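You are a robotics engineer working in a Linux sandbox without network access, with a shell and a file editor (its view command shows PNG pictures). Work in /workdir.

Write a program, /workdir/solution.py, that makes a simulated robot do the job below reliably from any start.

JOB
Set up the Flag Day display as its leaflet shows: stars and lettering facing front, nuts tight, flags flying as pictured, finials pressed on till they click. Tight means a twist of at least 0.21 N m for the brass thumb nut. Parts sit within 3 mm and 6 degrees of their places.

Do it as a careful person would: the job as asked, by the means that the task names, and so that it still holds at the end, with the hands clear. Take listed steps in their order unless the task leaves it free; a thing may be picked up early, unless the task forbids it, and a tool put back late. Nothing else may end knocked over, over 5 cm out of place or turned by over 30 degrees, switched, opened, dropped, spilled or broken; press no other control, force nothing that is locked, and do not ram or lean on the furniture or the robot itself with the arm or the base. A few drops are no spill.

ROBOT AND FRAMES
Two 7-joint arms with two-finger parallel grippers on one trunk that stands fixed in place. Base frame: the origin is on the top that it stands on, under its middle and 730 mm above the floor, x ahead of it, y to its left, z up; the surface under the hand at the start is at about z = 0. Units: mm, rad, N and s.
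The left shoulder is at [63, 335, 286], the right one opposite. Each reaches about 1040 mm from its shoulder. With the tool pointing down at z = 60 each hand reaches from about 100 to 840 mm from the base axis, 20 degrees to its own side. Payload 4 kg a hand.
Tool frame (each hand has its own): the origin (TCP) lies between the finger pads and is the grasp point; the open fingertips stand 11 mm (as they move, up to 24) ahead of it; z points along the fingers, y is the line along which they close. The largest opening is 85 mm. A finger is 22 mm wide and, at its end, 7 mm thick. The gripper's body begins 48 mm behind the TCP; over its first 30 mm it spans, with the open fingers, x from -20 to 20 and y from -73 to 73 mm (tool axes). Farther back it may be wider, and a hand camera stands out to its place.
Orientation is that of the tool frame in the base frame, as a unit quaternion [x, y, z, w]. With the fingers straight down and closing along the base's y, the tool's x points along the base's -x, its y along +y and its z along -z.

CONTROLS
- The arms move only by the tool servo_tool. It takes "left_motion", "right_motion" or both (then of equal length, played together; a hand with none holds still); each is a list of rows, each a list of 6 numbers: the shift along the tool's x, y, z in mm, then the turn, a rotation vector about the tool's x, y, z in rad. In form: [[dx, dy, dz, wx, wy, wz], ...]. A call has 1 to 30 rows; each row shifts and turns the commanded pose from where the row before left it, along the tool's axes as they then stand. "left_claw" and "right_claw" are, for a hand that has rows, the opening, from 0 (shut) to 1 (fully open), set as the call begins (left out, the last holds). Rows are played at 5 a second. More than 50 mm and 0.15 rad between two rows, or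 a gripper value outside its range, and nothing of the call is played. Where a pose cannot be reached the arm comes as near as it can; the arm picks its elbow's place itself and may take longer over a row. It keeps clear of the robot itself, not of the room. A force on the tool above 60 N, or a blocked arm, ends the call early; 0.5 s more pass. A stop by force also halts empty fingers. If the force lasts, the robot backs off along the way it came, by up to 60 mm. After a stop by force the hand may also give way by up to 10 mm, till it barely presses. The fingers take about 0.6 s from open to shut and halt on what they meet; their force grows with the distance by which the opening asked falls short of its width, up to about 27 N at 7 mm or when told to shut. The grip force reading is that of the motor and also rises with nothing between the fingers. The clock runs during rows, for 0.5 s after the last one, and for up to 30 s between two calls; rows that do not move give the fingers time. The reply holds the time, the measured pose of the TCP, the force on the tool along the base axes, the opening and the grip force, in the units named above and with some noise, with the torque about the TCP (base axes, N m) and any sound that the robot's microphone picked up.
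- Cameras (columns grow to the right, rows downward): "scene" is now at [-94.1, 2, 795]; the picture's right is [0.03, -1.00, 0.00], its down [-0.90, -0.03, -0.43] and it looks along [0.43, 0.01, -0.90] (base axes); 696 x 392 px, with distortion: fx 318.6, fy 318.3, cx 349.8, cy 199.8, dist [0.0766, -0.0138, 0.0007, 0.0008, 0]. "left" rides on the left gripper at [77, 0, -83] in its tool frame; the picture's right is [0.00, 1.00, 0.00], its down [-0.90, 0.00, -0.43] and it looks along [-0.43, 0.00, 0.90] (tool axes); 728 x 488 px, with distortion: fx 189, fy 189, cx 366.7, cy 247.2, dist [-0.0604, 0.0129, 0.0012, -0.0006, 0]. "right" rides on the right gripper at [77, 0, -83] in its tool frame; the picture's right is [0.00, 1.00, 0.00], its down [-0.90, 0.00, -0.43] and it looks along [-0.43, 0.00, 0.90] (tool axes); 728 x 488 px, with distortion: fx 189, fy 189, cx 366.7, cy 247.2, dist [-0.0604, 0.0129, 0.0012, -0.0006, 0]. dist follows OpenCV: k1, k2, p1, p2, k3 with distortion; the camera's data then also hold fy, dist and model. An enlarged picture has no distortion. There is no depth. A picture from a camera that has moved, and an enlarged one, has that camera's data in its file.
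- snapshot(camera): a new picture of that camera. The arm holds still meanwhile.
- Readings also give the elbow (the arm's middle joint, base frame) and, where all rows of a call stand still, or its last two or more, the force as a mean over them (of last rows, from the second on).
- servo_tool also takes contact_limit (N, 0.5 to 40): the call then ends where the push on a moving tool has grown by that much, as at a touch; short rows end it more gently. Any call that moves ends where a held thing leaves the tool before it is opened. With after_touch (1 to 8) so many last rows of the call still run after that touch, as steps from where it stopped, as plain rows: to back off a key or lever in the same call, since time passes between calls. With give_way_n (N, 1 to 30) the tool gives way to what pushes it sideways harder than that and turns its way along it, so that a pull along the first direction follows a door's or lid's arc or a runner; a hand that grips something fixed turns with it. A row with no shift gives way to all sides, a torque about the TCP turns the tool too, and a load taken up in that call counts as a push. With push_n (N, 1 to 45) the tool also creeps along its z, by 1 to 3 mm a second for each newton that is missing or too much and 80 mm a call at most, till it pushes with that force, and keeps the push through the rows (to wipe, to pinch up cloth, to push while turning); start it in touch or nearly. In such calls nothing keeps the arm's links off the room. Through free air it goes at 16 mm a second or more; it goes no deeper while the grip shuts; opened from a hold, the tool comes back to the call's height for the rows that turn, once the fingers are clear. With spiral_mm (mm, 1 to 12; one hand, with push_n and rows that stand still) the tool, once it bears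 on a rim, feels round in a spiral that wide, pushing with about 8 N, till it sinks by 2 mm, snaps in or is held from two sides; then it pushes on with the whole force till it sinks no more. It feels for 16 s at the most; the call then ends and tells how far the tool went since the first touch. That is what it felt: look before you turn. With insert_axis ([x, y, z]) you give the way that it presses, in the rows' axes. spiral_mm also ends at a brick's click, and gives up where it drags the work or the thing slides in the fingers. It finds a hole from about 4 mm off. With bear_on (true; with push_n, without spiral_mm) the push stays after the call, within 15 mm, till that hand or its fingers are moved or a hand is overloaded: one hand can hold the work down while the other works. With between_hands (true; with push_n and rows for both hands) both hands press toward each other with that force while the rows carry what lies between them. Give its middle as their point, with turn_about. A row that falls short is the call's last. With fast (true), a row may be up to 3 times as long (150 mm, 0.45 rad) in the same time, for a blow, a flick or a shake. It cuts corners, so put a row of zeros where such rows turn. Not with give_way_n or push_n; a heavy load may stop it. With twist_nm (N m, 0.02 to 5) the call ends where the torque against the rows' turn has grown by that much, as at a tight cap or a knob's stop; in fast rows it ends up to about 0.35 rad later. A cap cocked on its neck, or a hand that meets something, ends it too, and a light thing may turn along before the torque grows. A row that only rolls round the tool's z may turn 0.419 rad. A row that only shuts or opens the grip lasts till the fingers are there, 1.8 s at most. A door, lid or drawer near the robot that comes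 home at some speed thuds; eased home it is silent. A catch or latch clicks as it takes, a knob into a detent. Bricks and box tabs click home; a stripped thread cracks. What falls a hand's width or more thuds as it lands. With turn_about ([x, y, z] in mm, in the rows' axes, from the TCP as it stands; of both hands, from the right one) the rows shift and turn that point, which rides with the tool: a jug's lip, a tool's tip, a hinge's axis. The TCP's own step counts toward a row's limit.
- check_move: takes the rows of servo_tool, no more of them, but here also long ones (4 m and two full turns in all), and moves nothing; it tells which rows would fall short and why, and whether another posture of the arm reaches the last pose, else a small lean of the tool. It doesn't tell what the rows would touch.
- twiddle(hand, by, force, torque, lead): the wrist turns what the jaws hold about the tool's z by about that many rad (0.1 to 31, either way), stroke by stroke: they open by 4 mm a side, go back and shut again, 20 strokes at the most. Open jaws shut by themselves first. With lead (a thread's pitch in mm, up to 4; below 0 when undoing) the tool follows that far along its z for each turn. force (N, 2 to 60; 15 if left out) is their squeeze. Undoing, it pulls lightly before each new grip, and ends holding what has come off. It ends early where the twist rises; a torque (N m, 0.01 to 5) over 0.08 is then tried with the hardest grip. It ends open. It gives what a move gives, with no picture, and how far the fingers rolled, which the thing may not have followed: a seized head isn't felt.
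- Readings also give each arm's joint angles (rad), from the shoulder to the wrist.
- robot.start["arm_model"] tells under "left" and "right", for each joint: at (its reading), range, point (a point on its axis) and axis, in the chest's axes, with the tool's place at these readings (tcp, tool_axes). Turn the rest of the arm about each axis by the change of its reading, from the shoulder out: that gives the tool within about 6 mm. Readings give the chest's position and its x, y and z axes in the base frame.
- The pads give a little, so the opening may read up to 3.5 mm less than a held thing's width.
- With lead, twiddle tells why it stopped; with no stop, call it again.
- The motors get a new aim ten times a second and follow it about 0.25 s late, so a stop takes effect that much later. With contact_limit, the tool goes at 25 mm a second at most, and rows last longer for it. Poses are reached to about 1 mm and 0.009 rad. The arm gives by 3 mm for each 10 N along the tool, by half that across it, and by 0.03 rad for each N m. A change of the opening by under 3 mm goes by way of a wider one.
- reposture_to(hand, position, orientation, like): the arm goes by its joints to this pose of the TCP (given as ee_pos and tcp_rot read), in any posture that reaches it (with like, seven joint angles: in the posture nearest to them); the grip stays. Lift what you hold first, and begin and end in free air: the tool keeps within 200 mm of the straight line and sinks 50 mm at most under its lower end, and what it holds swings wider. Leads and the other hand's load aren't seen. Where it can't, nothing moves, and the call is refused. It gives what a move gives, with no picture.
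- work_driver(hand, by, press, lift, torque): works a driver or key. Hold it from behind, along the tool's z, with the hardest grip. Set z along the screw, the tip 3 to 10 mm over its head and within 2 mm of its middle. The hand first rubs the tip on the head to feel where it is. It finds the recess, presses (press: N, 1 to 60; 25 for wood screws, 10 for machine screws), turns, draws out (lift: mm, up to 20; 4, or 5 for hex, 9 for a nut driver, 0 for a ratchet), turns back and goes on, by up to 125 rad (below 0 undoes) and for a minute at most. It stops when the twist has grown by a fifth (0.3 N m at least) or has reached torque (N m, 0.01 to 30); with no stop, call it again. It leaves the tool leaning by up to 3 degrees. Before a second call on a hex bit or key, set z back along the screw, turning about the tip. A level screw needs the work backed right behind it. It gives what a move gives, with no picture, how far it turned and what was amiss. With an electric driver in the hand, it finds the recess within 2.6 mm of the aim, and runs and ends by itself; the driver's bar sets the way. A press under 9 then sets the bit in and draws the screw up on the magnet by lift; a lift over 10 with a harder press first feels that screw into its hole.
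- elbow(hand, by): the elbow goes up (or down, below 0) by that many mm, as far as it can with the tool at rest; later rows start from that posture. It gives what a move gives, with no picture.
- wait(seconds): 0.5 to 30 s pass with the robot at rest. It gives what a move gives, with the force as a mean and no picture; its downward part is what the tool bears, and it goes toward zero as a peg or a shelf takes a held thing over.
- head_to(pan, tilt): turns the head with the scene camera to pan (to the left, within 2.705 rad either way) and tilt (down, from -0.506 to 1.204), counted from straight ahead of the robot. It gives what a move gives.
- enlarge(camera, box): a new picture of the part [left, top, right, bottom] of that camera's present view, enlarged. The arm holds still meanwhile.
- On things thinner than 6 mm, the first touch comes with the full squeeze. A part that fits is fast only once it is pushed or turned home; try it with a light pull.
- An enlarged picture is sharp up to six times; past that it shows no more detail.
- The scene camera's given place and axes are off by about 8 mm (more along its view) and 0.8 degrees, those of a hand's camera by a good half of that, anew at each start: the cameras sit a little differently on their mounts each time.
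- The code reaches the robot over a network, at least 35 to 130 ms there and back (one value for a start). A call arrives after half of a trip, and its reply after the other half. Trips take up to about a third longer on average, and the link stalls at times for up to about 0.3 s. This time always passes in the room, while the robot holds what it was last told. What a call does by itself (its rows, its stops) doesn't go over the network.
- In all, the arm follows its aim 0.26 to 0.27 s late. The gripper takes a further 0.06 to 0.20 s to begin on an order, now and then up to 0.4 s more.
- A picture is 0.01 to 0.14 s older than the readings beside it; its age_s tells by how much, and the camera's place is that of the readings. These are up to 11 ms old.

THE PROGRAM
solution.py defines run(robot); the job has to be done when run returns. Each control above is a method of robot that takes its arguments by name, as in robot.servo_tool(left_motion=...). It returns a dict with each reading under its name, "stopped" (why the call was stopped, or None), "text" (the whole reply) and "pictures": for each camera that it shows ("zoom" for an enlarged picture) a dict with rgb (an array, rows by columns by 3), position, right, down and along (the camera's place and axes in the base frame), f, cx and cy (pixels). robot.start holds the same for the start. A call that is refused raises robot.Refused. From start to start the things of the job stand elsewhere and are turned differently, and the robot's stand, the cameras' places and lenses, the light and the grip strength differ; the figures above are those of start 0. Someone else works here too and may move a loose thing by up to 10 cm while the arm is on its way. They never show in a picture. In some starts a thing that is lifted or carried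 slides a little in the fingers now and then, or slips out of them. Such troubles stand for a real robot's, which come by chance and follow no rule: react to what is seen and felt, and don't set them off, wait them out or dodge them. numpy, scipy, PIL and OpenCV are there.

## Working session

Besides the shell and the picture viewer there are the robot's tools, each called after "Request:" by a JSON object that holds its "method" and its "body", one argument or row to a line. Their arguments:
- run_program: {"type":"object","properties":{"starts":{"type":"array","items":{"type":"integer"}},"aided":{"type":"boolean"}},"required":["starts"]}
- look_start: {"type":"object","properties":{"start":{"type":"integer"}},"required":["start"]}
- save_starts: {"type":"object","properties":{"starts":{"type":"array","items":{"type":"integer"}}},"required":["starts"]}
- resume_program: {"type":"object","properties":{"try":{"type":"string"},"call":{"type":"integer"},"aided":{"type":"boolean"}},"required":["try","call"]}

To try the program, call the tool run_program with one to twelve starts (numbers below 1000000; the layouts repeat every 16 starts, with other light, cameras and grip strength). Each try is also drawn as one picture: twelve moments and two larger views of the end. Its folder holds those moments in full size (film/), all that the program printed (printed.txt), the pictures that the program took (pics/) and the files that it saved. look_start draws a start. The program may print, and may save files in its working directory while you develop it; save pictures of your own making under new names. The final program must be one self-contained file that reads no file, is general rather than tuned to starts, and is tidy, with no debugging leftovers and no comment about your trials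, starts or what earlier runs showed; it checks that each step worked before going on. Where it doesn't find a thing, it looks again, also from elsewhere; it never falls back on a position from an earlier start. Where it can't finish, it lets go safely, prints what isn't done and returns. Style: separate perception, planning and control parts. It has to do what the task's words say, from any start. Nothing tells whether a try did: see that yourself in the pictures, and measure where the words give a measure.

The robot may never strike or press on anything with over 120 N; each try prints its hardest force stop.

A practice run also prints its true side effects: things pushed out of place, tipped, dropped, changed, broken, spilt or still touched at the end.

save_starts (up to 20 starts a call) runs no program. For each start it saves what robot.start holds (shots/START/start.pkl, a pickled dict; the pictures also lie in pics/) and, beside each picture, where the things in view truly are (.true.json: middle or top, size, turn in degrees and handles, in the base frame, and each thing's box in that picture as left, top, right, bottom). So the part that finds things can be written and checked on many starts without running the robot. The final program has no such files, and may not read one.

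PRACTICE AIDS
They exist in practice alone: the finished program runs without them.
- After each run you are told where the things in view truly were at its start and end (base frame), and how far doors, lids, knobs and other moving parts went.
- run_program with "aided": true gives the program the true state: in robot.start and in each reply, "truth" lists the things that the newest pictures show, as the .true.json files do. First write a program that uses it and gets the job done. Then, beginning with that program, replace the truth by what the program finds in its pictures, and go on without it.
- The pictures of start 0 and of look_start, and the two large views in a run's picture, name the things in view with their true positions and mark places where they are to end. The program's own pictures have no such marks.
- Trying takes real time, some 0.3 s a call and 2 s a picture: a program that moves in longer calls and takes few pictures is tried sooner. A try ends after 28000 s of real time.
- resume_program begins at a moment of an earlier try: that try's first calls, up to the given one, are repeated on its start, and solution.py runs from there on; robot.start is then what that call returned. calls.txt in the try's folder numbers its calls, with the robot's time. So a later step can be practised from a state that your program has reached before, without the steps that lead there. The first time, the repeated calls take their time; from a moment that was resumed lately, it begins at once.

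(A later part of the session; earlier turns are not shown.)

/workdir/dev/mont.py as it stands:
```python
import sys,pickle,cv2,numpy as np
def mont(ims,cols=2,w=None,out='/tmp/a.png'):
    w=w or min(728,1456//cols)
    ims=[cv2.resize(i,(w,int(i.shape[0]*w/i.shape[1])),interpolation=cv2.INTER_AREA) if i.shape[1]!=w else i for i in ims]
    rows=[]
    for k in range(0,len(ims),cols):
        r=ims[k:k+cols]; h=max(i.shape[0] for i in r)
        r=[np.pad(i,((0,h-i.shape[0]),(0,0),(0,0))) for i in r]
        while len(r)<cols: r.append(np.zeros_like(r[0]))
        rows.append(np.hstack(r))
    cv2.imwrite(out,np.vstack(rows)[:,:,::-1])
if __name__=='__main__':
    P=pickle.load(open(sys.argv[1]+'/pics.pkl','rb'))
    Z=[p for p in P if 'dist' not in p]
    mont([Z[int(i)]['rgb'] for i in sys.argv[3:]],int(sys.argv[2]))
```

```bash
cd /workdir/runs; cat > ../dev/ev.sh <<'E'
#!/bin/bash
# ev.sh RUN FROM TO [pattern] : events between two call numbers
awk -v a=$2 -v b=$3 '/^[0-9]+ /{n=$1} n>=a && n<=b && (/^\* |truth|heard|REFUSED/) {print n, $0}' /workdir/runs/$1/log.txt | grep -E "${4:-.}" | grep -v "^[0-9]* \* examined @" | sed -E 's/ sd \[[^]]*\]//; s/ +/ /g; s/ mr \[[^]]*\]//; s/([0-9]\.[0-9])[0-9]/\1/g' | cut -c1-${W:-170}
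E
chmod +x ../dev/ev.sh; sed -i 's/s\/(\[0-9\]\\.\[0-9\])\[0-9\]\/\\1\/g/s\/(\[0-9\]{2}\\.\[0-9\])\[0-9\]\/\\1\/g/' ../dev/ev.sh; ../dev/ev.sh 040_start1 110 520 "plan|examined|SETBACK|pick|in hand|DROP"
```

```text
114 * SETBACK the left nut slipped out of the fingers
125 * examined nut <498.5 -115.6 14.0 | -180.0 0.00 -146.2> fit[sup 0.94/0.85 n 123 v [ 0.08 -0.07 0. ]] @o013
125 * plan right nut right 0.29 <-0.00 0.00 26.7 | 180.0 0.00 180.0> <381.3 -141.6 43.8 | 0.00 0.00 -87.0>
128 * pick right nut <414.0 131.6 0.00 | 0.00 0.00 -118.1> fit[sup 0.99/0.97 n 113 v [ 0.2 -0.47 0. ]] @o015
131 * TEST DROP 73.4 -0.03
136 * SETBACK the right nut slipped out of the fingers
146 * examined nut <425.2 100.0 13.5 | 179.7 0.05 -146.8> fit[sup 0.89/0.77 n 163 v [ 0.22 -0.34 -0.49]] @o016
146 * plan left nut left 0.70 <-10.4 0.00 -10.3 | 0.00 45.0 0.00> <250.0 150.0 13.7 | -180.0 90.0 0.00>
151 * pick left nut <425.2 100.0 13.5 | 179.8 0.15 -116.8> fit[sup 0.85/0.67 n 96 v [0.05 0.36 0. ]] @o018
158 * in hand <-0.01 0.21 -0.02 | 0.03 0.03 -0.14> fit[sup 0.97/0.92 n 147 v [-0.01 0.21 -0.02]] @o019
166 * examined nut <250.4 143.3 12.9 | 88.1 82.7 -92.2> fit[sup 0.70/0.65 n 123 v [-3.73 0.83 -8.73]] @o020
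166 * SETBACK the part for the left nut had to be moved first
166 * plan left nut left 2.10 <-9.37 0.00 -13.5 | 0.00 45.0 0.00> <450.0 200.0 13.7 | 90.0 90.0 0.00>
170 * pick left nut <498.5 -115.6 14.0 | -180.0 0.00 -116.2> fit[sup 0.95/0.83 n 73 v [-0.15 0.58 0. ]] @o022
177 * in hand <0.08 0.20 -0.01 | 0.03 -0.26 0.13> fit[sup 0.99/0.97 n 150 v [ 0.09 0.21 -0. ]] @o023
185 * examined nut <447.0 200.0 13.7 | 90.3 90.0 0.00> fit[sup 0.68/0.48 n 118 v [ 0.31 -0.1 0. ]] @o024
185 * SETBACK the part for the left nut had to be moved first
185 * plan left nut right 0.72 <12.5 0.00 25.3 | 180.0 -45.0 180.0> <450.0 200.0 0.00 | 0.00 0.00 0.00>
190 * pick left nut <250.4 143.3 12.9 | -88.1 -82.7 87.7> fit[sup 0.95/0.85 n 106 v [-0.46 0.42 0. ]] @o026
199 * in hand <-0.14 0.02 0.11 | 0.26 2.62 6.22> fit[sup 0.96/0.93 n 122 v [ 0.49 0.29 -0.02]] @o027
208 * examined nut <446.7 200.4 12.6 | -94.5 82.0 174.8> fit[sup 0.91/0.76 n 182 v [-0.65 -0.03 -1.14]] @o028
208 * SETBACK the part for the left nut had to be moved first
208 * plan left nut right 0.53 <-15.7 0.00 24.3 | 180.0 45.0 180.0> <250.0 200.0 0.00 | 0.00 0.00 0.00>
211 * pick left nut <446.7 200.4 12.6 | -94.5 82.0 174.8> fit[sup 0.94/0.84 n 97 v [ 0.07 -0.09 0. ]] @o030
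218 * in hand <-2.12 0.23 0.03 | 0.82 -0.41 5.59> fit[sup 0.76/0.33 n 79 v [-2.18 -0.41 -0.01]] @o031
228 * examined nut <249.0 200.1 17.1 | -178.1 1.63 -161.3> fit[sup 0.91/0.80 n 190 v [ 0.96 -2.14 -4.87]] @o032
228 * SETBACK the part for the left nut had to be moved first
228 * plan left nut right 0.43 <-11.1 0.00 -6.78 | 0.00 45.0 0.00> <200.0 100.0 13.7 | -0.00 90.0 0.00>
231 * pick left nut <249.0 200.1 17.1 | -179.2 2.33 168.6> fit[sup 0.99/0.97 n 112 v [-0.02 0.13 0. ]] @o034
238 * in hand <1.00 0.07 -0.00 | 0.33 -0.28 -7.59> fit[sup 0.82/0.72 n 115 v [ 0.98 0.13 -0.01]] @o035
247 * examined nut <217.2 102.5 12.4 | -90.2 79.1 90.2> fit[sup 0.77/0.57 n 132 v [ 1.89 0.78 -1.24]] @o036
247 * SETBACK the part for the left nut had to be moved first
247 * plan left nut right 1.24 <-17.8 0.00 22.2 | 180.0 45.0 180.0> <400.0 200.0 0.00 | 0.00 0.00 0.00>
252 * pick left nut <217.2 102.5 12.4 | 90.1 70.8 -89.4> fit[sup 0.85/0.68 n 88 v [-0.34 0. 0. ]] @o038
259 * in hand <-1.18 -0.28 -0.21 | -0.59 1.23 -3.44> fit[sup 0.87/0.67 n 119 v [-0.92 0.23 -0.07]] @o039
268 * examined nut <400.4 200.1 0.34 | -0.51 0.95 24.0> fit[sup 0.93/0.86 n 190 v [0.53 0.3 0.33]] @o040
268 * SETBACK the part for the left nut had to be moved first
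268 * plan right nut right 0.41 <-0.00 0.00 26.7 | 180.0 0.00 180.0> <381.3 -141.6 43.8 | 0.00 0.00 -87.0>
271 * pick right nut <400.4 200.1 0.34 | -0.03 -1.08 -125.9> fit[sup 0.99/0.97 n 114 v [ 0.08 -0.08 0. ]] @o042
278 * in hand <-0.17 0.10 -0.03 | 0.03 1.13 -9.52> fit[sup 0.95/0.88 n 114 v [ 0.07 0.22 -0.01]] @o043
283 * in hand <-0.21 0.02 -0.04 | -0.08 1.10 -0.36> fit[sup 0.98/0.95 n 118 v [ 0.02 0.04 -0.02]] @o045
331 * examined nut <442.5 207.7 13.0 | -94.0 80.8 -29.4> fit[sup 0.77/0.58 n 135 v [ 1. -0.04 -0.68]] @o047
331 * plan left nut left 0.81 <15.7 0.00 24.3 | 180.0 -45.0 180.0> <250.0 150.0 0.00 | 0.00 0.00 0.00>
336 * pick left nut <442.5 207.7 13.0 | 94.0 -80.8 150.5> fit[sup 0.93/0.70 n 106 v [ 0.1 -0.68 0. ]] @o049
343 * in hand <0.83 0.16 0.07 | -0.28 0.69 -7.53> fit[sup 0.93/0.89 n 129 v [ 0.96 -0.4 0.02]] @o050
351 * examined nut <249.8 149.6 17.5 | -179.9 1.47 178.5> fit[sup 0.90/0.74 n 167 v [-16.3 -27.0 -28.4]] @o051
351 * SETBACK the part for the left nut had to be moved first
351 * plan left nut left 0.20 <11.1 0.00 -6.78 | 0.00 -45.0 0.00> <400.0 200.0 13.7 | -90.0 90.0 0.00>
354 * pick left nut <249.8 149.6 17.5 | 179.9 -1.47 -1.44> fit[sup 0.75/0.41 n 79 v [-0.35 -0.27 0. ]] @o053
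361 * in hand <0.15 -0.78 0.15 | 0.16 2.82 2.61> fit[sup 0.65/0.00 n 80 v [ 0.34 -0.78 0.14]] @o054
369 * examined nut <402.9 215.8 13.5 | 97.3 80.3 5.93> fit[sup 0.83/0.76 n 147 v [-0.44 0.12 -0.29]] @o055
369 * SETBACK the part for the left nut had to be moved first
369 * plan left nut left 0.60 <-15.7 0.00 24.3 | 180.0 45.0 180.0> <250.0 150.0 0.00 | 0.00 0.00 0.00>
373 * pick left nut <402.9 215.8 13.5 | 97.3 80.3 5.93> fit[sup 0.78/0.49 n 80 v [-0.21 -0.4 0. ]] @o057
381 * in hand <-2.32 0.03 -0.07 | -1.23 -1.41 7.15> fit[sup 0.82/0.71 n 99 v [4.98 0.5 2.9 ]] @o058
389 * examined nut <249.8 150.1 17.6 | -179.7 1.21 -178.8> fit[sup 0.94/0.84 n 173 v [1.81 3.43 3.64]] @o059
389 * SETBACK the part for the left nut had to be moved first
389 * plan left nut left 0.20 <11.1 0.00 -6.78 | 0.00 -45.0 0.00> <400.0 200.0 13.7 | -90.0 90.0 0.00>
392 * pick left nut <249.8 150.1 17.6 | 179.7 -1.21 1.14> fit[sup 0.43/0.08 n 45 v [ 1.14 -0.15 0. ]] @o061
392 * SETBACK the part for the left nut is not where it was
401 * examined nut <249.6 150.0 17.6 | -179.7 0.74 178.1> fit[sup 0.89/0.84 n 165 v [1.59 3.39 3.62]] @o062
401 * plan left nut left 0.20 <11.1 0.00 -6.78 | 0.00 -45.0 0.00> <400.0 200.0 13.7 | -90.0 90.0 0.00>
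404 * pick left nut <249.6 150.0 17.6 | 179.7 -0.74 -1.86> fit[sup 0.77/0.41 n 79 v [-0.57 0.13 0. ]] @o064
411 * in hand <-9.15 0.29 3.43 | 0.23 -3.18 -1.60> fit[sup 0.65/0.57 n 78 v [-5.55 0.15 -1.85]] @o065
415 * in hand <-10.6 0.21 3.69 | -0.57 5.47 -0.04> fit[sup 0.67/0.55 n 81 v [0.54 0.48 1.02]] @o066
417 * in hand <-7.55 -0.85 0.71 | -0.01 -1.99 1.76> fit[sup 0.71/0.62 n 84 v [3.77 0.35 2.29]] @o067
419 * in hand <0.74 -0.00 -0.08 | 0.18 -0.14 0.34> fit[sup 0.66/0.55 n 78 v [ 0.75 0.18 -0.01]] @o068
427 * examined nut <385.2 209.8 13.0 | 101.0 83.3 3.84> fit[sup 0.81/0.74 n 143 v [ 0.18 0.49 -0.76]] @o069
427 * SETBACK the part for the left nut had to be moved first
427 * plan left nut left 0.71 <-15.7 0.00 24.3 | 180.0 45.0 180.0> <250.0 200.0 0.00 | 0.00 0.00 0.00>
431 * pick left nut <385.2 209.8 13.0 | 101.0 83.3 3.84> fit[sup 0.85/0.62 n 88 v [ 0.58 -0.48 0. ]] @o071
436 * SETBACK the left arm did not get across: stopped (left hand): the held thing left the tool; the commanded pose is now the measured one
445 * examined nut <282.8 201.9 13.2 | 115.0 85.7 44.1> fit[sup 0.76/0.60 n 149 v [-0.37 -0.3 -0.72]] @o072
445 * plan left nut left 0.43 <-12.5 0.00 25.3 | 180.0 45.0 180.0> <450.0 200.0 0.00 | 0.00 0.00 0.00>
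449 * pick left nut <282.8 201.9 13.2 | 115.0 85.7 44.1> fit[sup 0.87/0.66 n 90 v [ 0.36 -0.67 0. ]] @o074
456 * in hand <-4.13 0.27 -0.03 | 0.02 -0.04 -0.03> fit[sup 0.78/0.33 n 80 v [-4.14 0.27 -0.04]] @o075
464 * examined nut <449.7 197.6 0.62 | 0.18 1.04 7.42> fit[sup 0.94/0.80 n 176 v [ 0.32 -0.16 0.62]] @o076
464 * SETBACK the part for the left nut had to be moved first
464 * plan left nut left 0.37 <-0.00 0.00 26.7 | 180.0 0.00 180.0> <371.2 54.0 43.8 | 0.00 0.00 -87.0>
467 * pick left nut <449.7 197.6 0.62 | 0.36 -0.99 157.4> fit[sup 0.97/0.94 n 114 v [-0.1 -0.38 0. ]] @o078
474 * in hand <-0.02 0.23 -0.02 | -0.56 2.65 -0.18> fit[sup 0.96/0.88 n 154 v [ 0.49 0.34 -0.03]] @o079
479 * in hand <0.09 -0.06 -0.04 | -0.24 0.42 -0.04> fit[sup 0.96/0.88 n 152 v [ 0.17 -0.02 -0.03]] @o081
517 * plan plaque left 1.18 <-50.1 0.00 55.0 | 180.0 30.0 180.0> <324.3 -46.4 5.80 | 0.00 0.00 -87.0>
```

```bash
cd /workdir/runs/040_start1; python3 /tmp/m.py 4 o020.jpg o021.jpg o028.jpg o029.jpg o036.jpg o037.jpg o047.jpg o048.jpg o032.jpg o033.jpg o016.jpg o017.jpg; cat /tmp/m.py
```

```text
import sys; sys.path.insert(0,'/workdir/dev')
import cv2,numpy as np
from mont import mont
ims=[cv2.imread(f)[:,:,::-1] for f in sys.argv[2:]]
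mont(ims,int(sys.argv[1]))
```

View /tmp/a.png

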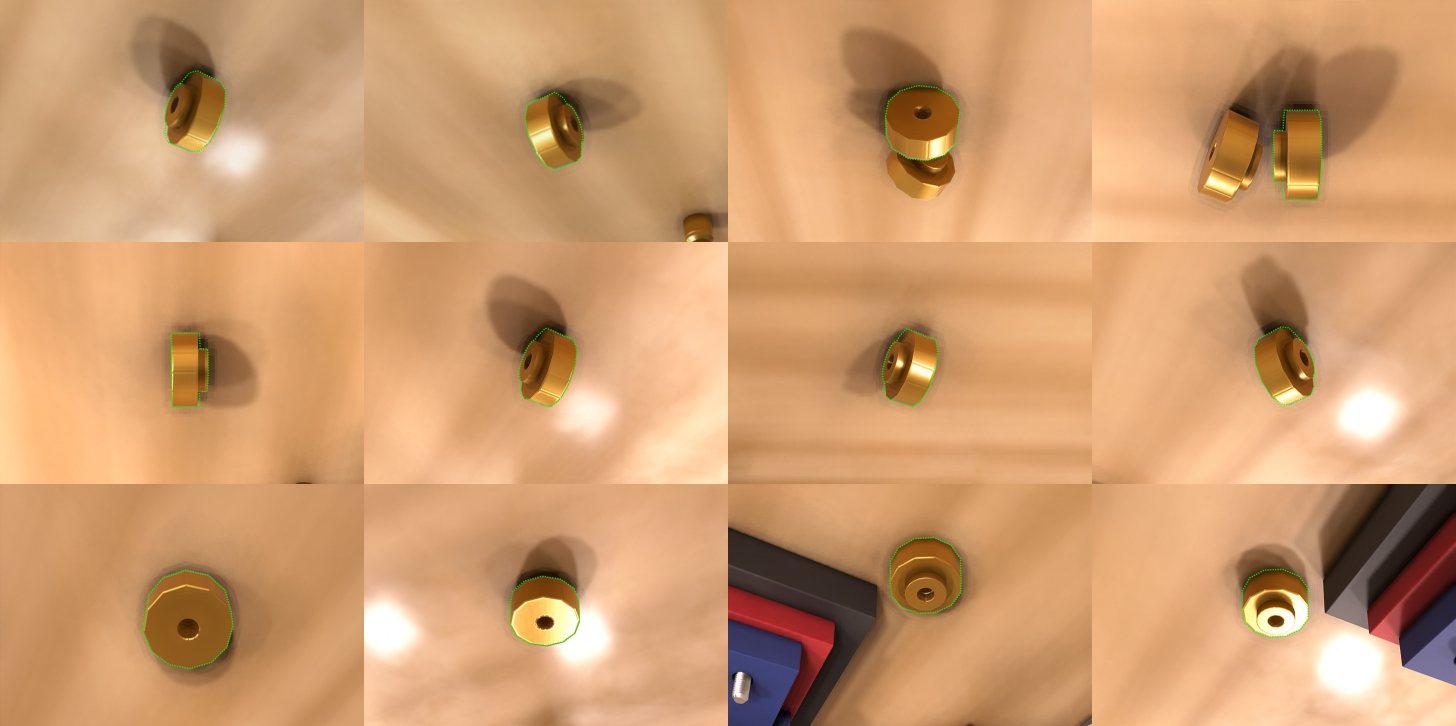

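```bash
cd /workdir/runs; E=../dev/ev.sh; echo S0; $E 040_start0 116 290 "plan|examined|SETBACK|pick|in hand|DROP|not put"; sed -n '/^283 /,/^288 /p' 040_start0/log.txt | cut -c1-200; for s in 5 8; do echo S$s; $E 040_start$s 200 352 "plan|examined|SETBACK|setback|pick|in hand|DROP|not put|touch|truth|enter" | head -22; done
```

```text
S0
116 * SETBACK the left nut slipped out of the fingers
130 * examined nut <401.2 -225.0 13.3 | 179.0 -0.22 -169.5> fit[sup 0.91/0.83 n 134 v [-0.11 -0.7 -0.65]] @o013
130 * plan left nut right 0.26 <-0.00 0.00 26.7 | 180.0 0.00 180.0> <380.3 24.6 43.8 | 0.00 0.00 -102.3>
135 * pick left nut <490.2 75.1 0.00 | 0.00 0.00 -143.8> fit[sup 0.71/0.58 n 81 v [ 0.23 -1.49 0. ]] @o015
142 * in hand <0.10 0.11 -0.01 | -0.23 0.05 -6.20> fit[sup 0.94/0.90 n 123 v [ 0.1 0.03 -0.01]] @o016
147 * in hand <-0.33 -0.01 -0.01 | -0.14 0.24 -0.23> fit[sup 0.97/0.90 n 127 v [-0.29 0.04 -0.02]] @o018
185 * SETBACK the part for the right nut cannot be got at
194 * examined nut <401.3 -224.4 -3.49 | 1.85 -2.40 10.4> fit[sup 0.87/0.75 n 132 v [-1.75 -3. -3.5 ]] @o020
194 * SETBACK the part for the right nut cannot be got at
203 * examined nut <401.0 -224.7 -3.45 | 1.38 0.04 10.9> fit[sup 0.86/0.69 n 128 v [-0.21 -3.45 -3.45]] @o022
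203 * SETBACK the part for the right nut cannot be got at
212 * examined nut <401.1 -225.1 13.3 | 179.0 -0.21 -168.9> fit[sup 0.85/0.71 n 127 v [-1.33 -0.5 -0.62]] @o024
212 * SETBACK the part for the right nut cannot be got at
221 * examined nut <401.0 -224.7 -3.59 | 1.21 0.58 -19.4> fit[sup 0.85/0.68 n 125 v [-0.19 -3.66 -3.59]] @o026
221 * SETBACK the part for the right nut cannot be got at
230 * examined nut <400.7 -225.3 13.4 | 177.9 1.85 -169.5> fit[sup 0.86/0.72 n 130 v [-0.27 -1.09 -0.58]] @o028
230 * SETBACK the part for the right nut cannot be got at
239 * examined nut <401.3 -224.6 -3.87 | 1.63 -2.10 11.1> fit[sup 0.83/0.77 n 127 v [-1.88 -3.05 -3.88]] @o030
239 * SETBACK the part for the right nut cannot be got at
248 * examined nut <400.8 -225.0 13.3 | 178.2 2.19 -169.6> fit[sup 0.88/0.75 n 133 v [-0.72 -0.21 -0.68]] @o032
248 * SETBACK the part for the right nut cannot be got at
257 * examined nut <401.2 -224.7 14.0 | 180.0 0.00 -167.8> fit[sup 0.84/0.75 n 122 v [-0.65 -1.03 0. ]] @o034
257 * SETBACK the part for the right nut cannot be got at
268 * examined nut <400.9 -225.0 13.6 | 177.9 2.24 -168.7> fit[sup 0.78/0.69 n 119 v [-0.05 -0.95 -0.32]] @o036
268 * plan right nut left 3.96 <-9.37 0.00 -13.5 | 0.00 45.0 0.00> <200.0 200.0 13.7 | -180.0 90.0 0.00>
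275 * pick right nut <400.9 -225.0 13.6 | -177.0 0.64 -48.7> fit[sup 0.94/0.85 n 106 v [-0.47 -0.49 0. ]] @o038
278 * TEST DROP 33.8 0.13
285 * SETBACK the right nut slipped out of the fingers
287 * plan plaque left 1.07 <-50.1 0.00 55.0 | 180.0 30.0 180.0> <308.6 -60.0 5.80 | 0.00 0.00 -102.3>
283 repos  l t886 p[461.8 71.6 299.6] F[0.5 -0.4 -0.6] w0.0 g22 dq0.05 
284 repos  l t889 p[214.8 200.0 72.6] F[0.0 -0.1 -0.2] w0.0 g21 dq0.01 
285 servo  3r[21.21 0.0 21.21] l t890 p[215.5 199.8 41.7] F[0.3 0.6 -0.9] w0.0 g22 
* SETBACK the right nut slipped out of the fingers
286 servo {claw: 0.39} 2r0 l t891 p[215.4 199.8 41.6] F[0.5 0.6 0.1] w32.7 g0 
287 servo {lim: 10.0} 9r[-34.02 -20.06 -6.37] l t894 p[194.3 219.9 70.9] F[-0.7 -0.2 -0.3] w32.7 g0 
* STOPPED the right nut slipped out of the fingers
# checkpoint 287
* plan plaque left 1.07 <-50.17 0.00 55.08 | 180.00 30.00 180.00> <308.63 -60.01 5.80 | 0.00 0.00 -102.30>
288 servo {claw: 0.21} 2r0 l t895 p[194.6 220.5 70.7] F[0.0 0.6 -0.6] w18.0 g0 
S5
202 * pick right nut <428.8 -176.3 14.2 | 177.2 8.79 8.53> fit[sup 0.75/0.30 n 84 v [-0.61 -0.09 0. ]] @o023
205 * TEST DROP 37.4 0.13
211 * SETBACK the right nut slipped out of the fingers
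233 * examined nut <436.4 -181.4 -3.54 | 0.67 0.41 22.3> fit[sup 0.90/0.80 n 163 v [ 1. 1.47 -3.54]] @o024
233 * plan right nut left 0.22 <-0.00 0.00 26.7 | 180.0 0.00 180.0> <349.4 -156.7 43.8 | 0.00 0.00 -99.4>
238 * pick right nut <436.4 -181.4 -3.54 | 0.03 -0.78 142.3> fit[sup 0.97/0.93 n 112 v [0.5 0.11 0. ]] @o026
245 * in hand <-0.05 0.02 -0.02 | -0.14 0.16 -0.74> fit[sup 0.98/0.93 n 157 v [-0.01 0.04 -0.02]] @o027
248 * touch off <-0.86 3.91 6.04 | 0.15 -0.05 0.02>
250 * in hand <-0.16 -0.04 -3.94 | -0.08 0.05 -0.13> fit[sup 0.97/0.91 n 156 v [ 7.84 -0.06 -0.01]] @o029
252 * enter [0.0, 0.0] <0.45 0.00 5.86 | 0.10 0.16 -0.10>
255 * setback while seating: the right nut is not on its stud
255 * SETBACK the right nut is not on its stud
302 * plan plaque left 1.14 <-50.1 0.00 55.0 | 180.0 30.0 180.0> <314.3 -51.5 5.80 | 0.00 0.00 -99.4>
306 * pick plaque <481.7 -23.8 5.00 | 0.00 0.00 -70.9> fit[sup 0.97/0.00 n 140 v [-0.19 0.51 0. ]] @o030
309 * TEST DROP 3.52 -0.11
314 * setback while seating: the plaque slipped out of the fingers
314 * SETBACK the plaque slipped out of the fingers
325 * examined plaque <481.9 -23.4 5.00 | 0.00 0.00 108.9> fit[sup 0.96/0.76 n 251 v [-0.21 -0.33 0. ]] @o031
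325 * plan plaque left 1.14 <-53.6 0.00 48.6 | 180.0 40.0 180.0> <314.3 -51.5 5.80 | 0.00 0.00 -99.4>
328 * pick plaque <481.9 -23.4 5.00 | 0.00 0.00 -71.0> fit[sup 0.97/0.00 n 134 v [-0.23 1.71 0. ]] @o033
335 * in hand <-0.59 0.28 1.30 | 0.24 1.14 0.15> fit[sup 0.78/0.70 n 118 v [0.13 0.04 0.14]] @o034
338 * enter [0.0, 0.0] <0.32 0.41 6.98 | 0.28 0.21 0.02>
S8
208 truth {'name': 'brass thumb nut', 'centre': [474.0, 69.0, 7.0], 'size': [28.0, 28.0, 14.0], 'yaw': -127.0, 'tilt': 180, 'foot_top_z': [0.0, 14.0]}
208 truth {'name': 'brass thumb nut', 'centre': [353.0, 54.0, 51.0], 'size': [28.0, 28.0, 14.0], 'yaw': 155.0, 'tilt': 0, 'foot_top_z': [44.0, 58.0]}
208 * plan right nut left 0.42 <-10.4 0.00 -10.3 | 0.00 45.0 0.00> <200.0 150.0 13.7 | -180.0 90.0 0.00>
213 * pick right nut <474.0 68.9 13.5 | -179.5 1.50 -112.0> fit[sup 0.82/0.42 n 89 v [-0.08 -0.28 0. ]] @o023
216 * TEST DROP 73.4 -0.03
221 * SETBACK the right nut slipped out of the fingers
231 * examined nut <473.7 69.9 -3.38 | 1.15 0.73 4.54> fit[sup 0.95/0.88 n 169 v [-1.32 -2.66 -3.39]] @o024
231 * plan right nut left 0.22 <-0.00 0.00 26.7 | 180.0 0.00 180.0> <346.6 -141.4 43.8 | 0.00 0.00 -91.8>
234 * pick right nut <473.7 69.9 -3.38 | 0.06 -1.36 124.5> fit[sup 0.90/0.80 n 101 v [ 0.47 -0.1 0. ]] @o026
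241 * in hand <2.36 -0.14 -2.46 | 0.01 2.15 7.95> fit[sup 0.94/0.83 n 120 v [ 2.79 -0.06 -2.47]] @o027
244 * setback while seating: the stud for the right nut is not felt
249 * in hand <0.43 0.03 0.14 | 0.27 -1.92 0.84> fit[sup 0.91/0.81 n 117 v [-0.03 -0.1 0.04]] @o029
252 * setback while seating: the stud for the right nut is not felt
261 * in hand <-0.41 0.02 -0.08 | 0.04 1.40 -0.92> fit[sup 0.91/0.73 n 117 v [-0.06 0.04 -0.02]] @o032
264 * setback while seating: the stud for the right nut is not felt
269 * in hand <0.41 -0.00 0.12 | 0.17 -1.68 0.78> fit[sup 0.91/0.81 n 118 v [ 0. -0.09 0.04]] @o034
272 * setback while seating: the stud for the right nut is not felt
273 * SETBACK the right nut cannot be seated
277 * in hand <-0.32 0.05 -0.07 | 0.15 1.12 -0.53> fit[sup 0.93/0.78 n 118 v [-0.04 0.03 -0.02]] @o036
280 * plan right nut left 0.37 <-0.00 0.00 26.7 | 180.0 0.00 180.0> <346.6 -141.4 43.8 | 0.00 0.00 -91.8>
284 * pick right nut <474.2 69.8 -3.38 | 0.06 -1.36 124.2> fit[sup 0.93/0.83 n 106 v [ 1.66 -0.77 0. ]] @o037
291 * in hand <-0.88 -0.15 -0.07 | -0.21 3.97 -1.03> fit[sup 0.91/0.78 n 139 v [-0.07 -0.11 -0.07]] @o038
```

```bash
cd /workdir/runs; E=../dev/ev.sh; for s in 0 3 4 10 11 1 8; do echo S$s; grep -E "^\* (examined plaque|pick plaque|SETBACK.*plaque|plan plaque)" 040_start$s/log.txt | sed -E 's/ sd \[[^]]*\]//; s/ +/ /g; s/ mr \[[^]]*\]//; s/ v \[[^]]*\]//' | cut -c1-130 | head -9; done
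```

```text
S0
* plan plaque left 1.07 <-50.17 0.00 55.08 | 180.00 30.00 180.00> <308.63 -60.01 5.80 | 0.00 0.00 -102.30>
* pick plaque <482.53 -37.79 5.00 | 0.00 0.00 -78.96> fit[sup 0.97/0.00 n 140] @o039
* SETBACK the plaque slipped out of the fingers
* examined plaque <492.58 -30.61 15.28 | 95.60 -0.89 88.00> fit[sup 0.62/0.18 n 139] @o040
* examined plaque <383.80 -317.14 67.84 | -46.61 -87.90 -79.08> fit[sup 0.75/0.46 n 175] @o042
* SETBACK the part for the plaque cannot be got at
* examined plaque <412.44 -276.27 94.50 | 133.49 88.01 107.04> fit[sup 0.60/0.03 n 195] @o044
* examined plaque <492.71 -31.81 17.16 | 97.91 0.54 87.22> fit[sup 0.58/0.13 n 139] @o046
* examined plaque <302.12 -41.04 5.00 | 0.00 0.00 77.44> fit[sup 0.30/0.00 n 90] @o048
S3
* plan plaque right 1.12 <-50.17 0.00 55.08 | 180.00 30.00 180.00> <185.23 40.97 5.80 | 0.00 0.00 -93.24>
* pick plaque <330.28 81.53 5.00 | 0.00 0.00 -89.53> fit[sup 0.98/0.25 n 142] @o042
* SETBACK the plaque slipped out of the fingers
* examined plaque <332.32 89.54 9.12 | -4.07 -4.50 90.80> fit[sup 0.61/0.37 n 137] @o043
* examined plaque <326.97 87.50 5.00 | 0.00 0.00 93.25> fit[sup 0.55/0.23 n 134] @o045
* examined plaque <330.96 88.59 7.67 | -3.40 -2.91 91.72> fit[sup 0.63/0.28 n 161] @o047
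* examined plaque <179.46 525.53 12.45 | 97.71 -0.20 -179.99> fit[sup 0.67/0.25 n 285] @o049
* examined plaque <332.18 89.19 10.46 | -3.12 -5.89 89.99> fit[sup 0.55/0.52 n 80] @o051
* examined plaque <327.07 87.32 5.00 | 0.00 0.00 93.16> fit[sup 0.55/0.11 n 133] @o053
S4
* plan plaque left 1.05 <50.17 -0.00 55.08 | 180.00 30.00 -0.00> <385.00 -63.40 5.80 | 0.00 0.00 81.22>
* pick plaque <477.07 -23.61 5.00 | 0.00 0.00 -95.43> fit[sup 0.36/0.16 n 32] @o048
* SETBACK the part for the plaque is not where it was
* examined plaque <458.20 -300.60 88.82 | 34.89 87.98 93.99> fit[sup 0.73/0.26 n 231] @o049
* plan plaque right 1.08 <14.23 -18.50 21.00 | -90.00 0.00 -45.00> <250.00 200.00 50.00 | 90.00 90.00 0.00>
* pick plaque <458.20 -300.60 88.82 | 34.89 87.98 93.99> fit[sup 0.50/0.15 n 114] @o051
* SETBACK the part for the plaque is not where it was
* examined plaque <472.91 -20.49 5.00 | 0.00 0.00 92.32> fit[sup 0.84/0.00 n 204] @o052
* examined plaque <472.82 -20.49 5.00 | 0.00 0.00 92.32> fit[sup 0.85/0.03 n 203] @o054
S10
* plan plaque left 1.23 <46.32 -0.00 56.87 | 180.00 20.00 -0.00> <316.42 -26.94 5.80 | 0.00 0.00 -89.25>
* pick plaque <458.62 -35.72 5.00 | 0.00 0.00 -79.23> fit[sup 0.93/0.00 n 138] @o059
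* SETBACK the plaque slipped out of the fingers
* examined plaque <451.31 -29.44 26.69 | 121.80 2.34 -86.48> fit[sup 0.63/0.30 n 193] @o060
* examined plaque <441.16 -355.96 82.68 | 88.46 81.01 -142.16> fit[sup 0.24/0.11 n 78] @o062
* examined plaque <415.79 -30.77 5.33 | -58.50 2.75 -86.75> fit[sup 0.62/0.26 n 189] @o064
* examined plaque <585.16 -344.02 22.91 | 0.69 -14.46 158.04> fit[sup 0.55/0.00 n 46] @o066
* examined plaque <440.52 -300.62 67.75 | -148.87 88.00 91.34> fit[sup 0.70/0.36 n 184] @o068
* SETBACK the part for the plaque cannot be got at
S11
* plan plaque right 1.05 <50.17 -0.00 55.08 | 180.00 30.00 -0.00> <356.87 -54.48 5.80 | 0.00 0.00 91.14>
* pick plaque <468.65 -25.25 5.00 | 0.00 0.00 -89.94> fit[sup 0.95/0.00 n 86] @o200
* SETBACK the plaque slipped out of the fingers
* examined plaque <397.02 -23.56 3.00 | 90.00 0.00 85.71> fit[sup 0.67/0.31 n 250] @o201
* examined plaque <442.61 -249.26 100.29 | -82.64 88.17 145.79> fit[sup 0.64/0.00 n 168] @o203
* examined plaque <397.12 -23.71 3.00 | -90.00 0.00 -94.28> fit[sup 0.82/0.52 n 305] @o205
* SETBACK the part for the plaque cannot be got at
* examined plaque <397.26 -23.81 3.00 | -90.00 0.00 -94.31> fit[sup 0.82/0.50 n 307] @o207
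* SETBACK the part for the plaque cannot be got at
S1
* plan plaque left 1.18 <-50.17 0.00 55.08 | 180.00 30.00 180.00> <324.39 -46.47 5.80 | 0.00 0.00 -87.05>
* pick plaque <514.81 -45.50 5.00 | 0.00 0.00 -94.23> fit[sup 0.90/0.00 n 133] @o083
* SETBACK the plaque slipped out of the fingers
* examined plaque <303.01 286.88 45.81 | 60.90 88.08 -31.79> fit[sup 0.12/0.01 n 38] @o084
* examined plaque <534.05 -299.04 5.00 | 0.00 0.00 131.21> fit[sup 0.07/0.00 n 20] @o086
* examined plaque <516.13 -40.71 5.00 | 0.00 0.00 84.49> fit[sup 0.90/0.52 n 245] @o088
* examined plaque <228.53 187.20 3.00 | 90.00 0.00 90.56> fit[sup 0.04/0.00 n 14] @o090
* examined plaque <515.80 -41.28 5.00 | 0.00 0.00 84.47> fit[sup 0.93/0.61 n 252] @o092
* plan plaque left 1.24 <46.32 -0.00 56.87 | 180.00 20.00 -0.00> <324.39 -46.47 5.80 | 0.00 0.00 -87.05>
S8
* plan plaque left 1.23 <46.32 -0.00 56.87 | 180.00 20.00 -0.00> <297.75 -41.90 5.80 | 0.00 0.00 -91.80>
* pick plaque <463.37 -25.79 5.00 | 0.00 0.00 -66.34> fit[sup 0.97/0.96 n 90] @o043
* SETBACK the plaque slipped out of the fingers
* examined plaque <395.67 -272.36 40.87 | 4.79 -3.34 136.52> fit[sup 0.24/0.13 n 87] @o044
* examined plaque <280.35 -109.95 5.00 | 0.00 0.00 87.94> fit[sup 0.25/0.00 n 84] @o046
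* examined plaque <299.72 -46.95 52.67 | 85.03 78.95 -7.79> fit[sup 0.27/0.08 n 63] @o048
* examined plaque <378.43 -266.30 76.52 | 151.15 88.22 -148.92> fit[sup 0.63/0.00 n 180] @o050
* examined plaque <456.84 -29.77 5.00 | 0.00 0.00 113.27> fit[sup 0.86/0.42 n 220] @o052
* plan plaque right 1.28 <-50.17 0.00 55.08 | 180.00 30.00 180.00> <297.75 -41.90 5.80 | 0.00 0.00 -91.80>
```

```bash
cd /workdir/runs; python3 /tmp/m.py 4 040_start0/o040.jpg 040_start0/o041.jpg 040_start3/o043.jpg 040_start3/o044.jpg 040_start4/o048.jpg 040_start4/o052.jpg 040_start10/o060.jpg 040_start10/o061.jpg 040_start11/o205.jpg 040_start11/o206.jpg 040_start0/o042.jpg 040_start4/o049.jpg; grep -n "^\* plan plaque" -B3 -A8 040_start4/log.txt | head -16 | cut -c1-150
```

```text
492-* SETBACK the part for the left nut had to be moved first
493-* STOPPED the part for the left nut had to be moved first
494-# checkpoint 317
495:* plan plaque left 1.05 <50.17 -0.00 55.08 | 180.00 30.00 -0.00> <385.00 -63.40 5.80 | 0.00 0.00 81.22>
496-318 servo {claw: 0.21} 2r0 l t964 p[325.2 213.8 158.4] F[0.2 0.6 -0.7] w17.9 g0 
497-319 repos  l t969 p[472.2 -73.3 114.5] F[0.0 -0.3 0.7] w17.9 g0 dq0.04 
498-320 enlar {'left' 'box': [288 177 447 284]}
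499-* pick plaque <477.07 -23.61 5.00 | 0.00 0.00 -95.43> fit[sup 0.36/0.16 n 32 v [-6.33  4.77  0.  ] mr [ 0.  0. 94.] sd [0.05 0.2  0.  ]] @o048
500-* SETBACK the part for the plaque is not where it was
501-321 servo {claw: 0.27} 2r0 l t970 p[472.2 -73.3 114.7] F[0.4 0.2 0.7] w22.8 g0 
502-322 servo {lim: 10.0} 9r[-20.0 0.0 -34.64] l t973 p[472.0 -73.2 154.2] F[-0.2 0.0 0.1] w22.8 g0 
503-# checkpoint 322
--
513-* examined plaque <458.20 -300.60 88.82 | 34.89 87.98 93.99> fit[sup 0.73/0.26 n 231 v [-4.09 -6.52  7.43] mr [ 35.1   3.1 -38.6] sd [0.03 0.03 0.
514-* examined @o050
515-* stars 0.00
```

View /tmp/a.png

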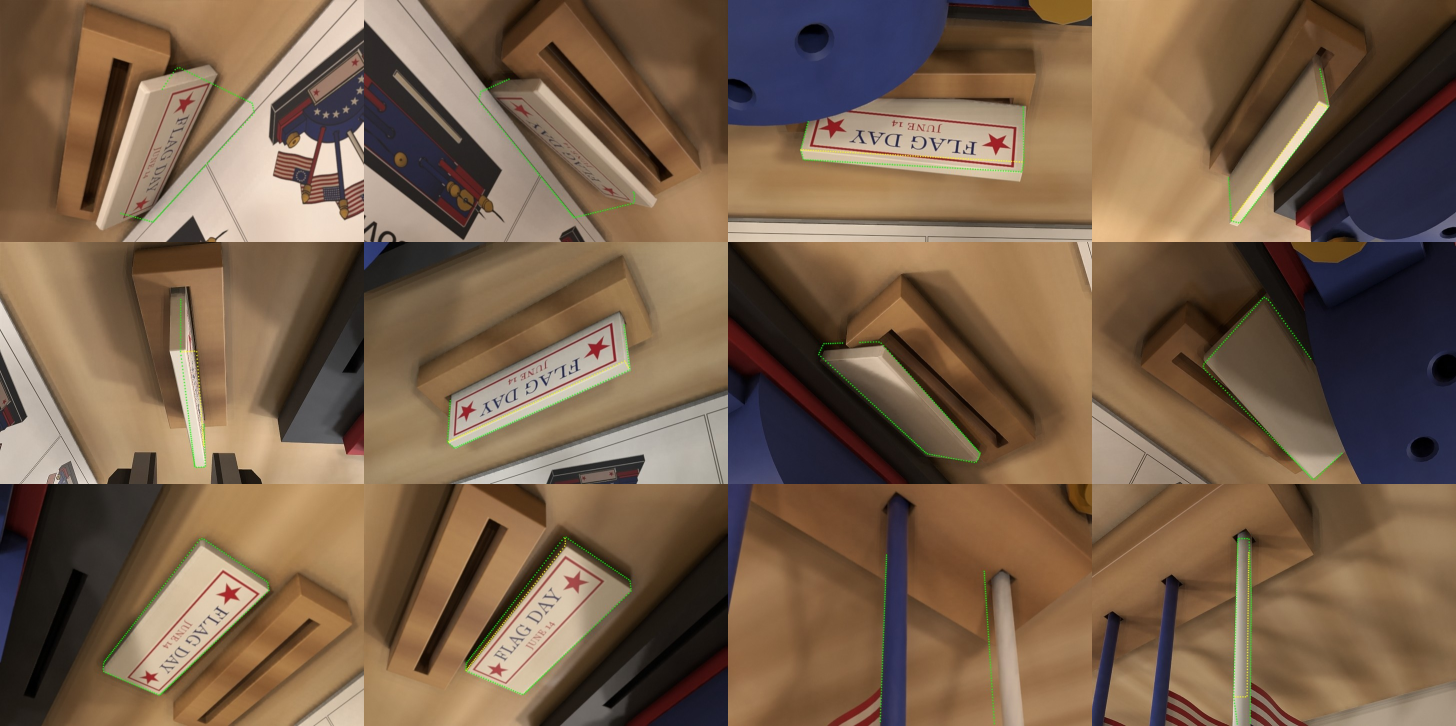

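```bash
cd /workdir/runs; E=../dev/ev.sh; W=200 $E 040_start0 530 621 | grep -v "seen\|rack\|edge" | head -40
```

```text
531 truth {'name': 'gilt finial', 'centre': [374.0, -79.0, 250.0], 'size': [16.0, 16.0, 34.0], 'yaw': -103.0, 'tilt': 2, 'foot_top_z': [233.0, 268.0]}
531 * plan left blue flag left 0.18 <-4.65 0.00 164.9 | 180.0 -11.0 -0.00> <362.1 -58.6 61.3 | -0.81 21.9 75.5>
534 * pick left blue flag <308.6 -315.8 10.0 | 0.00 2.00 -65.5> fit[sup 0.96/0.94 n 71 v [ 0.1 -0.21 0. ]] @o091
542 * staff <-19.4 -0.51 1.09 | 0.03 7.45 -0.08> fit[sup 0.73/0.40 n 45 v [ 0.23 0.6 -0. ]] @o092
543 * staff <-13.5 1.14 0.49 | 0.60 5.44 0.08> fit[sup 0.92/0.00 n 35 v [-0.54 0.4 0. ]] @o093
544 * staff <-22.0 -0.76 1.44 | -0.18 8.49 -0.11> fit[sup 0.75/0.58 n 42 v [ 0.7 -0.06 0. ]] @o094
545 * in hand <-22.0 -0.76 1.44 | -0.18 8.49 -0.11> fit[sup 0.75/0.58 n 42 v [ 0.7 -0.06 0. ]] @o095
550 * staff <21.7 0.48 1.81 | 0.18 -8.26 0.02> fit[sup 0.94/0.40 n 95 v [-0.5 -0.02 0. ]] @o096
551 * in hand <21.7 0.48 1.81 | 0.18 -8.26 0.02> fit[sup 0.94/0.40 n 95 v [-0.5 -0.02 0. ]] @o097
556 * staff <-17.4 -0.42 0.82 | -0.18 6.94 -0.00> fit[sup 0.69/0.33 n 45 v [-0.43 -0.05 -0. ]] @o098
557 * staff <-9.88 1.42 0.22 | 0.62 3.65 0.11> fit[sup 0.98/1.00 n 41 v [0.43 0.18 0. ]] @o099
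558 * staff <-9.65 0.99 0.20 | 0.48 4.31 0.08> fit[sup 0.71/0.49 n 57 v [-1.94 0.06 0. ]] @o100
559 * in hand <-9.65 0.99 0.20 | 0.48 4.31 0.08> fit[sup 0.71/0.49 n 57 v [-1.94 0.06 0. ]] @o101
562 * staff <-20.1 -1.73 0.94 | -0.81 7.90 -0.22> fit[sup 0.71/0.40 n 25 v [-0.23 -0.3 -0. ]] @o102
563 * staff <-1.99 0.50 -0.04 | 0.14 0.92 0.04> fit[sup 1.00/1.00 n 41 v [-0.4 -0.13 0. ]] @o103
564 * staff <0.05 0.06 -0.02 | 0.04 0.39 -0.04> fit[sup 0.87/0.78 n 68 v [-0.65 0.18 0. ]] @o104
565 * in hand <0.05 0.06 -0.02 | 0.04 0.39 -0.04> fit[sup 0.87/0.78 n 68 v [-0.65 0.18 0. ]] @o105
566 * base [0.03, -1.22, -0.01] fit[sup 0.97/0.94 n 150 v [0.02 1.16 0. ]] @o106
568 * enter [0.0, 0.0] <0.23 -0.62 29.0 | 0.10 -0.00 0.16>
569 * enter [-0.31, 0.71] <-0.61 0.63 29.1 | 0.10 -0.00 0.16>
572 * staff <-20.7 -1.65 0.86 | -0.55 8.07 -0.18> fit[sup 0.69/0.40 n 22 v [-0.07 0.28 -0. ]] @o107
573 * staff <-5.47 0.63 -0.07 | 0.20 2.21 0.07> fit[sup 0.89/0.33 n 32 v [-0.25 -0.13 0. ]] @o108
574 * staff <-9.34 -1.91 0.05 | -1.10 3.56 -0.23> fit[sup 0.66/0.40 n 39 v [ 0.38 -0.79 0. ]] @o109
575 * in hand <-20.7 -1.65 0.86 | -0.55 8.07 -0.18> fit[sup 0.69/0.40 n 22 v [-0.07 0.28 -0. ]] @o110
576 * base [0.13, -1.1, 0.04] fit[sup 0.99/0.98 n 147 v [-0.1 1.05 0. ]] @o111
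578 * enter [0.0, 0.0] <0.07 -0.30 21.4 | -0.08 0.27 0.01>
580 * home <1.57 -0.10 -6.23 | -0.10 -0.14 -0.00>
581 * stirred <0.60 0.42 -8.88 | 0.01 0.20 0.05>
582 * home <0.48 -0.06 -8.95 | -0.14 0.18 -0.02>
583 583 servo {claw: 0.15} 2r0 l t1668 p[372.7 -9.9 207.3] F[-0.2 -0.7 0.4] w13.0 g0 heard=thud
587 * flag fit[sup 0.07/0.00 n 11 v [0.07 0.04 0. ]] <0.08 0.13 0.00 | -0.37 0.01 179.5> 0.21 @o112
589 * flag fit[sup 0.06/0.00 n 9 v [0.07 0.04 0. ]] <0.19 0.15 0.00 | 0.56 -0.23 -23.5> 0.18 @o113
591 * flag fit[sup 0.13/0.00 n 19 v [0.06 0.05 0. ]] <0.06 -0.23 0.00 | 1.07 -0.16 -172.0> 0.19 @o114
595 * plan left blue flag left 0.18 <-4.65 0.00 164.9 | 180.0 -11.0 -0.00> <362.1 -58.6 61.3 | -0.81 21.9 75.5>
598 * pick left blue flag <361.2 -297.6 10.0 | 0.00 2.00 -66.5> fit[sup 0.93/0.89 n 76 v [-0.03 -0.11 0. ]] @o115
606 * staff <-1.53 -0.51 -0.01 | -0.18 0.68 -0.06> fit[sup 0.85/0.80 n 82 v [-0.25 0.04 -0. ]] @o116
607 * in hand <-1.53 -0.51 -0.01 | -0.18 0.68 -0.06> fit[sup 0.85/0.80 n 82 v [-0.25 0.04 -0. ]] @o117
608 * base [0.24, -0.97, 0.08] fit[sup 0.99/0.75 n 167 v [-0.22 0.93 0. ]] @o118
610 * enter [0.0, 0.0] <-0.70 -0.19 20.9 | -0.16 -0.01 -0.05>
612 * home <-0.98 -0.54 0.22 | -0.08 -0.08 -0.02>
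```

```bash
cd /workdir/runs/040_start0; python3 /tmp/m.py 3 o092.jpg o094.jpg o096.jpg o098.jpg o102.jpg o104.jpg o107.jpg o109.jpg o116.jpg; sed -n '/^534 /,/^583 /p' log.txt | grep -v "enlar\|^\*" | cut -c1-110 | head -50
```

```text
535 servo {lim: 6.0} 13r[-5.84 0.77 54.86] l t1593 p[309.2 -321.7 173.9] F[0.0 -0.3 -1.0] w21.2 g0 
536 servo {claw: 0.0} 3r0 l t1594 p[309.4 -321.7 174.3] F[0.7 -0.2 0.4] w8.0 g27 
537 servo  5r[7.63 0.0 -39.27] l t1596 p[309.1 -322.5 215.8] F[-0.2 -0.1 0.6] w8.0 g27 
538 servo  4r[7.94 1.38 -60.45] l t1598 p[308.1 -321.8 276.9] F[0.9 -0.8 -0.8] w8.0 g27 
539 repos  l t1604 p[378.5 15.2 501.8] F[0.5 0.4 0.2] w8.0 g26 dq0.02 
540 servo  9r[45.74 -3.14 235.58] l t1607 p[380.4 15.6 262.9] F[-0.6 0.6 0.1] w8.0 g27 
541 servo  7r[2.4 69.96 0.47] l t1609 p[446.4 0.5 262.2] F[-0.2 -0.8 -0.2] w8.0 g27 
545 servo  7r[-2.4 -69.96 -0.47] l t1611 p[377.7 14.7 262.3] F[0.2 -0.8 -0.4] w8.0 g27 
546 servo  2r[21.78 -6.62 -18.54] l t1613 p[379.0 39.8 276.3] F[0.2 0.2 -0.5] w8.0 g27 
547 repos  l t1614 p[377.3 13.5 291.6] F[0.6 0.4 -0.3] w8.0 g27 dq0.02 
548 servo  2r[1.31 -0.29 29.97] l t1615 p[376.6 14.9 262.7] F[0.4 0.1 0.0] w8.0 g27 
549 servo  7r[2.24 69.96 0.58] l t1617 p[446.4 -1.3 261.5] F[0.0 -0.3 -0.1] w8.0 g27 
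551 servo  7r[-2.24 -69.96 -0.58] l t1620 p[378.1 13.3 262.2] F[-0.1 -0.3 0.1] w8.0 g27 
552 servo  3r[-1.45 1.07 -30.18] l t1621 p[379.4 13.2 291.5] F[0.6 -0.9 1.1] w8.0 g27 
553 repos  l t1622 p[378.1 15.1 291.4] F[-0.5 -0.4 1.1] w8.0 g27 dq0.01 
554 servo  2r[5.6 -0.38 29.47] l t1623 p[377.3 15.5 260.4] F[-0.8 -0.6 -0.4] w8.0 g27 
555 servo  7r[2.31 69.96 0.46] l t1625 p[446.2 0.5 261.7] F[0.8 0.3 -0.6] w8.0 g27 
559 servo  7r[-2.31 -69.96 -0.46] l t1628 p[377.6 15.1 260.7] F[0.5 -0.1 -0.6] w8.0 g27 
560 servo  2r[-2.7 -0.38 -0.22] l t1629 p[376.6 13.0 261.7] F[0.0 -1.2 -0.1] w8.0 g27 
561 servo  7r[2.21 69.95 1.23] l t1631 p[444.1 -2.8 262.4] F[0.8 0.0 0.1] w8.0 g27 
565 servo  7r[-2.21 -69.95 -1.23] l t1634 p[377.9 11.6 263.0] F[1.1 -0.5 -0.3] w8.0 g27 
# checkpoint 566
567 servo {lim: 4.0} 5r[-5.68 1.32 16.12] l t1636 p[376.2 5.5 247.1] F[0.3 -0.6 1.1] w8.0 g27 
568 servo {lim: 3.0} 18r[-3.15 -0.11 11.06] l t1638 p[377.2 3.9 243.5] F[0.2 0.1 0.0] w8.0 g27  row 10 (left) 
569 servo {lim: 3.0} 15r[-2.36 -0.78 7.13] l t1640 p[375.8 3.5 243.9] F[-0.6 -0.1 0.0] w8.0 g26  row 8 (left) 
570 servo  3r[4.94 0.13 -17.31] l t1642 p[377.2 10.7 259.6] F[0.5 0.2 0.0] w8.0 g27 
571 servo  7r[2.46 69.95 1.25] l t1644 p[444.3 -3.0 258.6] F[1.2 -0.6 0.0] w8.0 g26 
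575 servo  7r[-2.46 -69.95 -1.25] l t1646 p[375.1 10.0 260.5] F[0.3 -0.7 -0.1] w8.0 g27 
577 servo {lim: 4.0} 5r[-6.57 0.39 13.51] l t1648 p[375.5 3.5 248.1] F[0.2 0.1 -0.3] w8.0 g26 
578 servo {lim: 3.0} 19r[-4.68 0.0 10.51] l t1653 p[375.1 -0.2 236.4] F[-0.9 -0.5 -0.5] w8.0 g27 
579 servo {lim: 6.0} 9r[-7.49 0.15 16.92] l t1655 p[373.2 -7.7 219.4] F[-0.2 -0.2 0.6] w8.0 g27 
580 servo {lim: 4.0} 13r[-3.66 0.0 8.22] l t1658 p[372.8 -10.0 210.5] F[-0.7 -0.1 -0.1] w8.0 g27 
581 servo  28r[-1.16 -0.0 2.6] l t1664 p[372.4 -10.9 208.1] F[-0.2 -0.4 3.2] w8.0 g27 
582 servo {lim: 4.7} 9r[-2.45 -0.02 5.51] l t1666 p[372.4 -11.1 208.1] F[-0.9 0.6 -0.6] w8.0 g26  row 6 (left)
583 servo {claw: 0.15} 2r0 l t1668 p[372.7 -9.9 207.3] F[-0.2 -0.7 0.4] w13.0 g0  heard=thud
```

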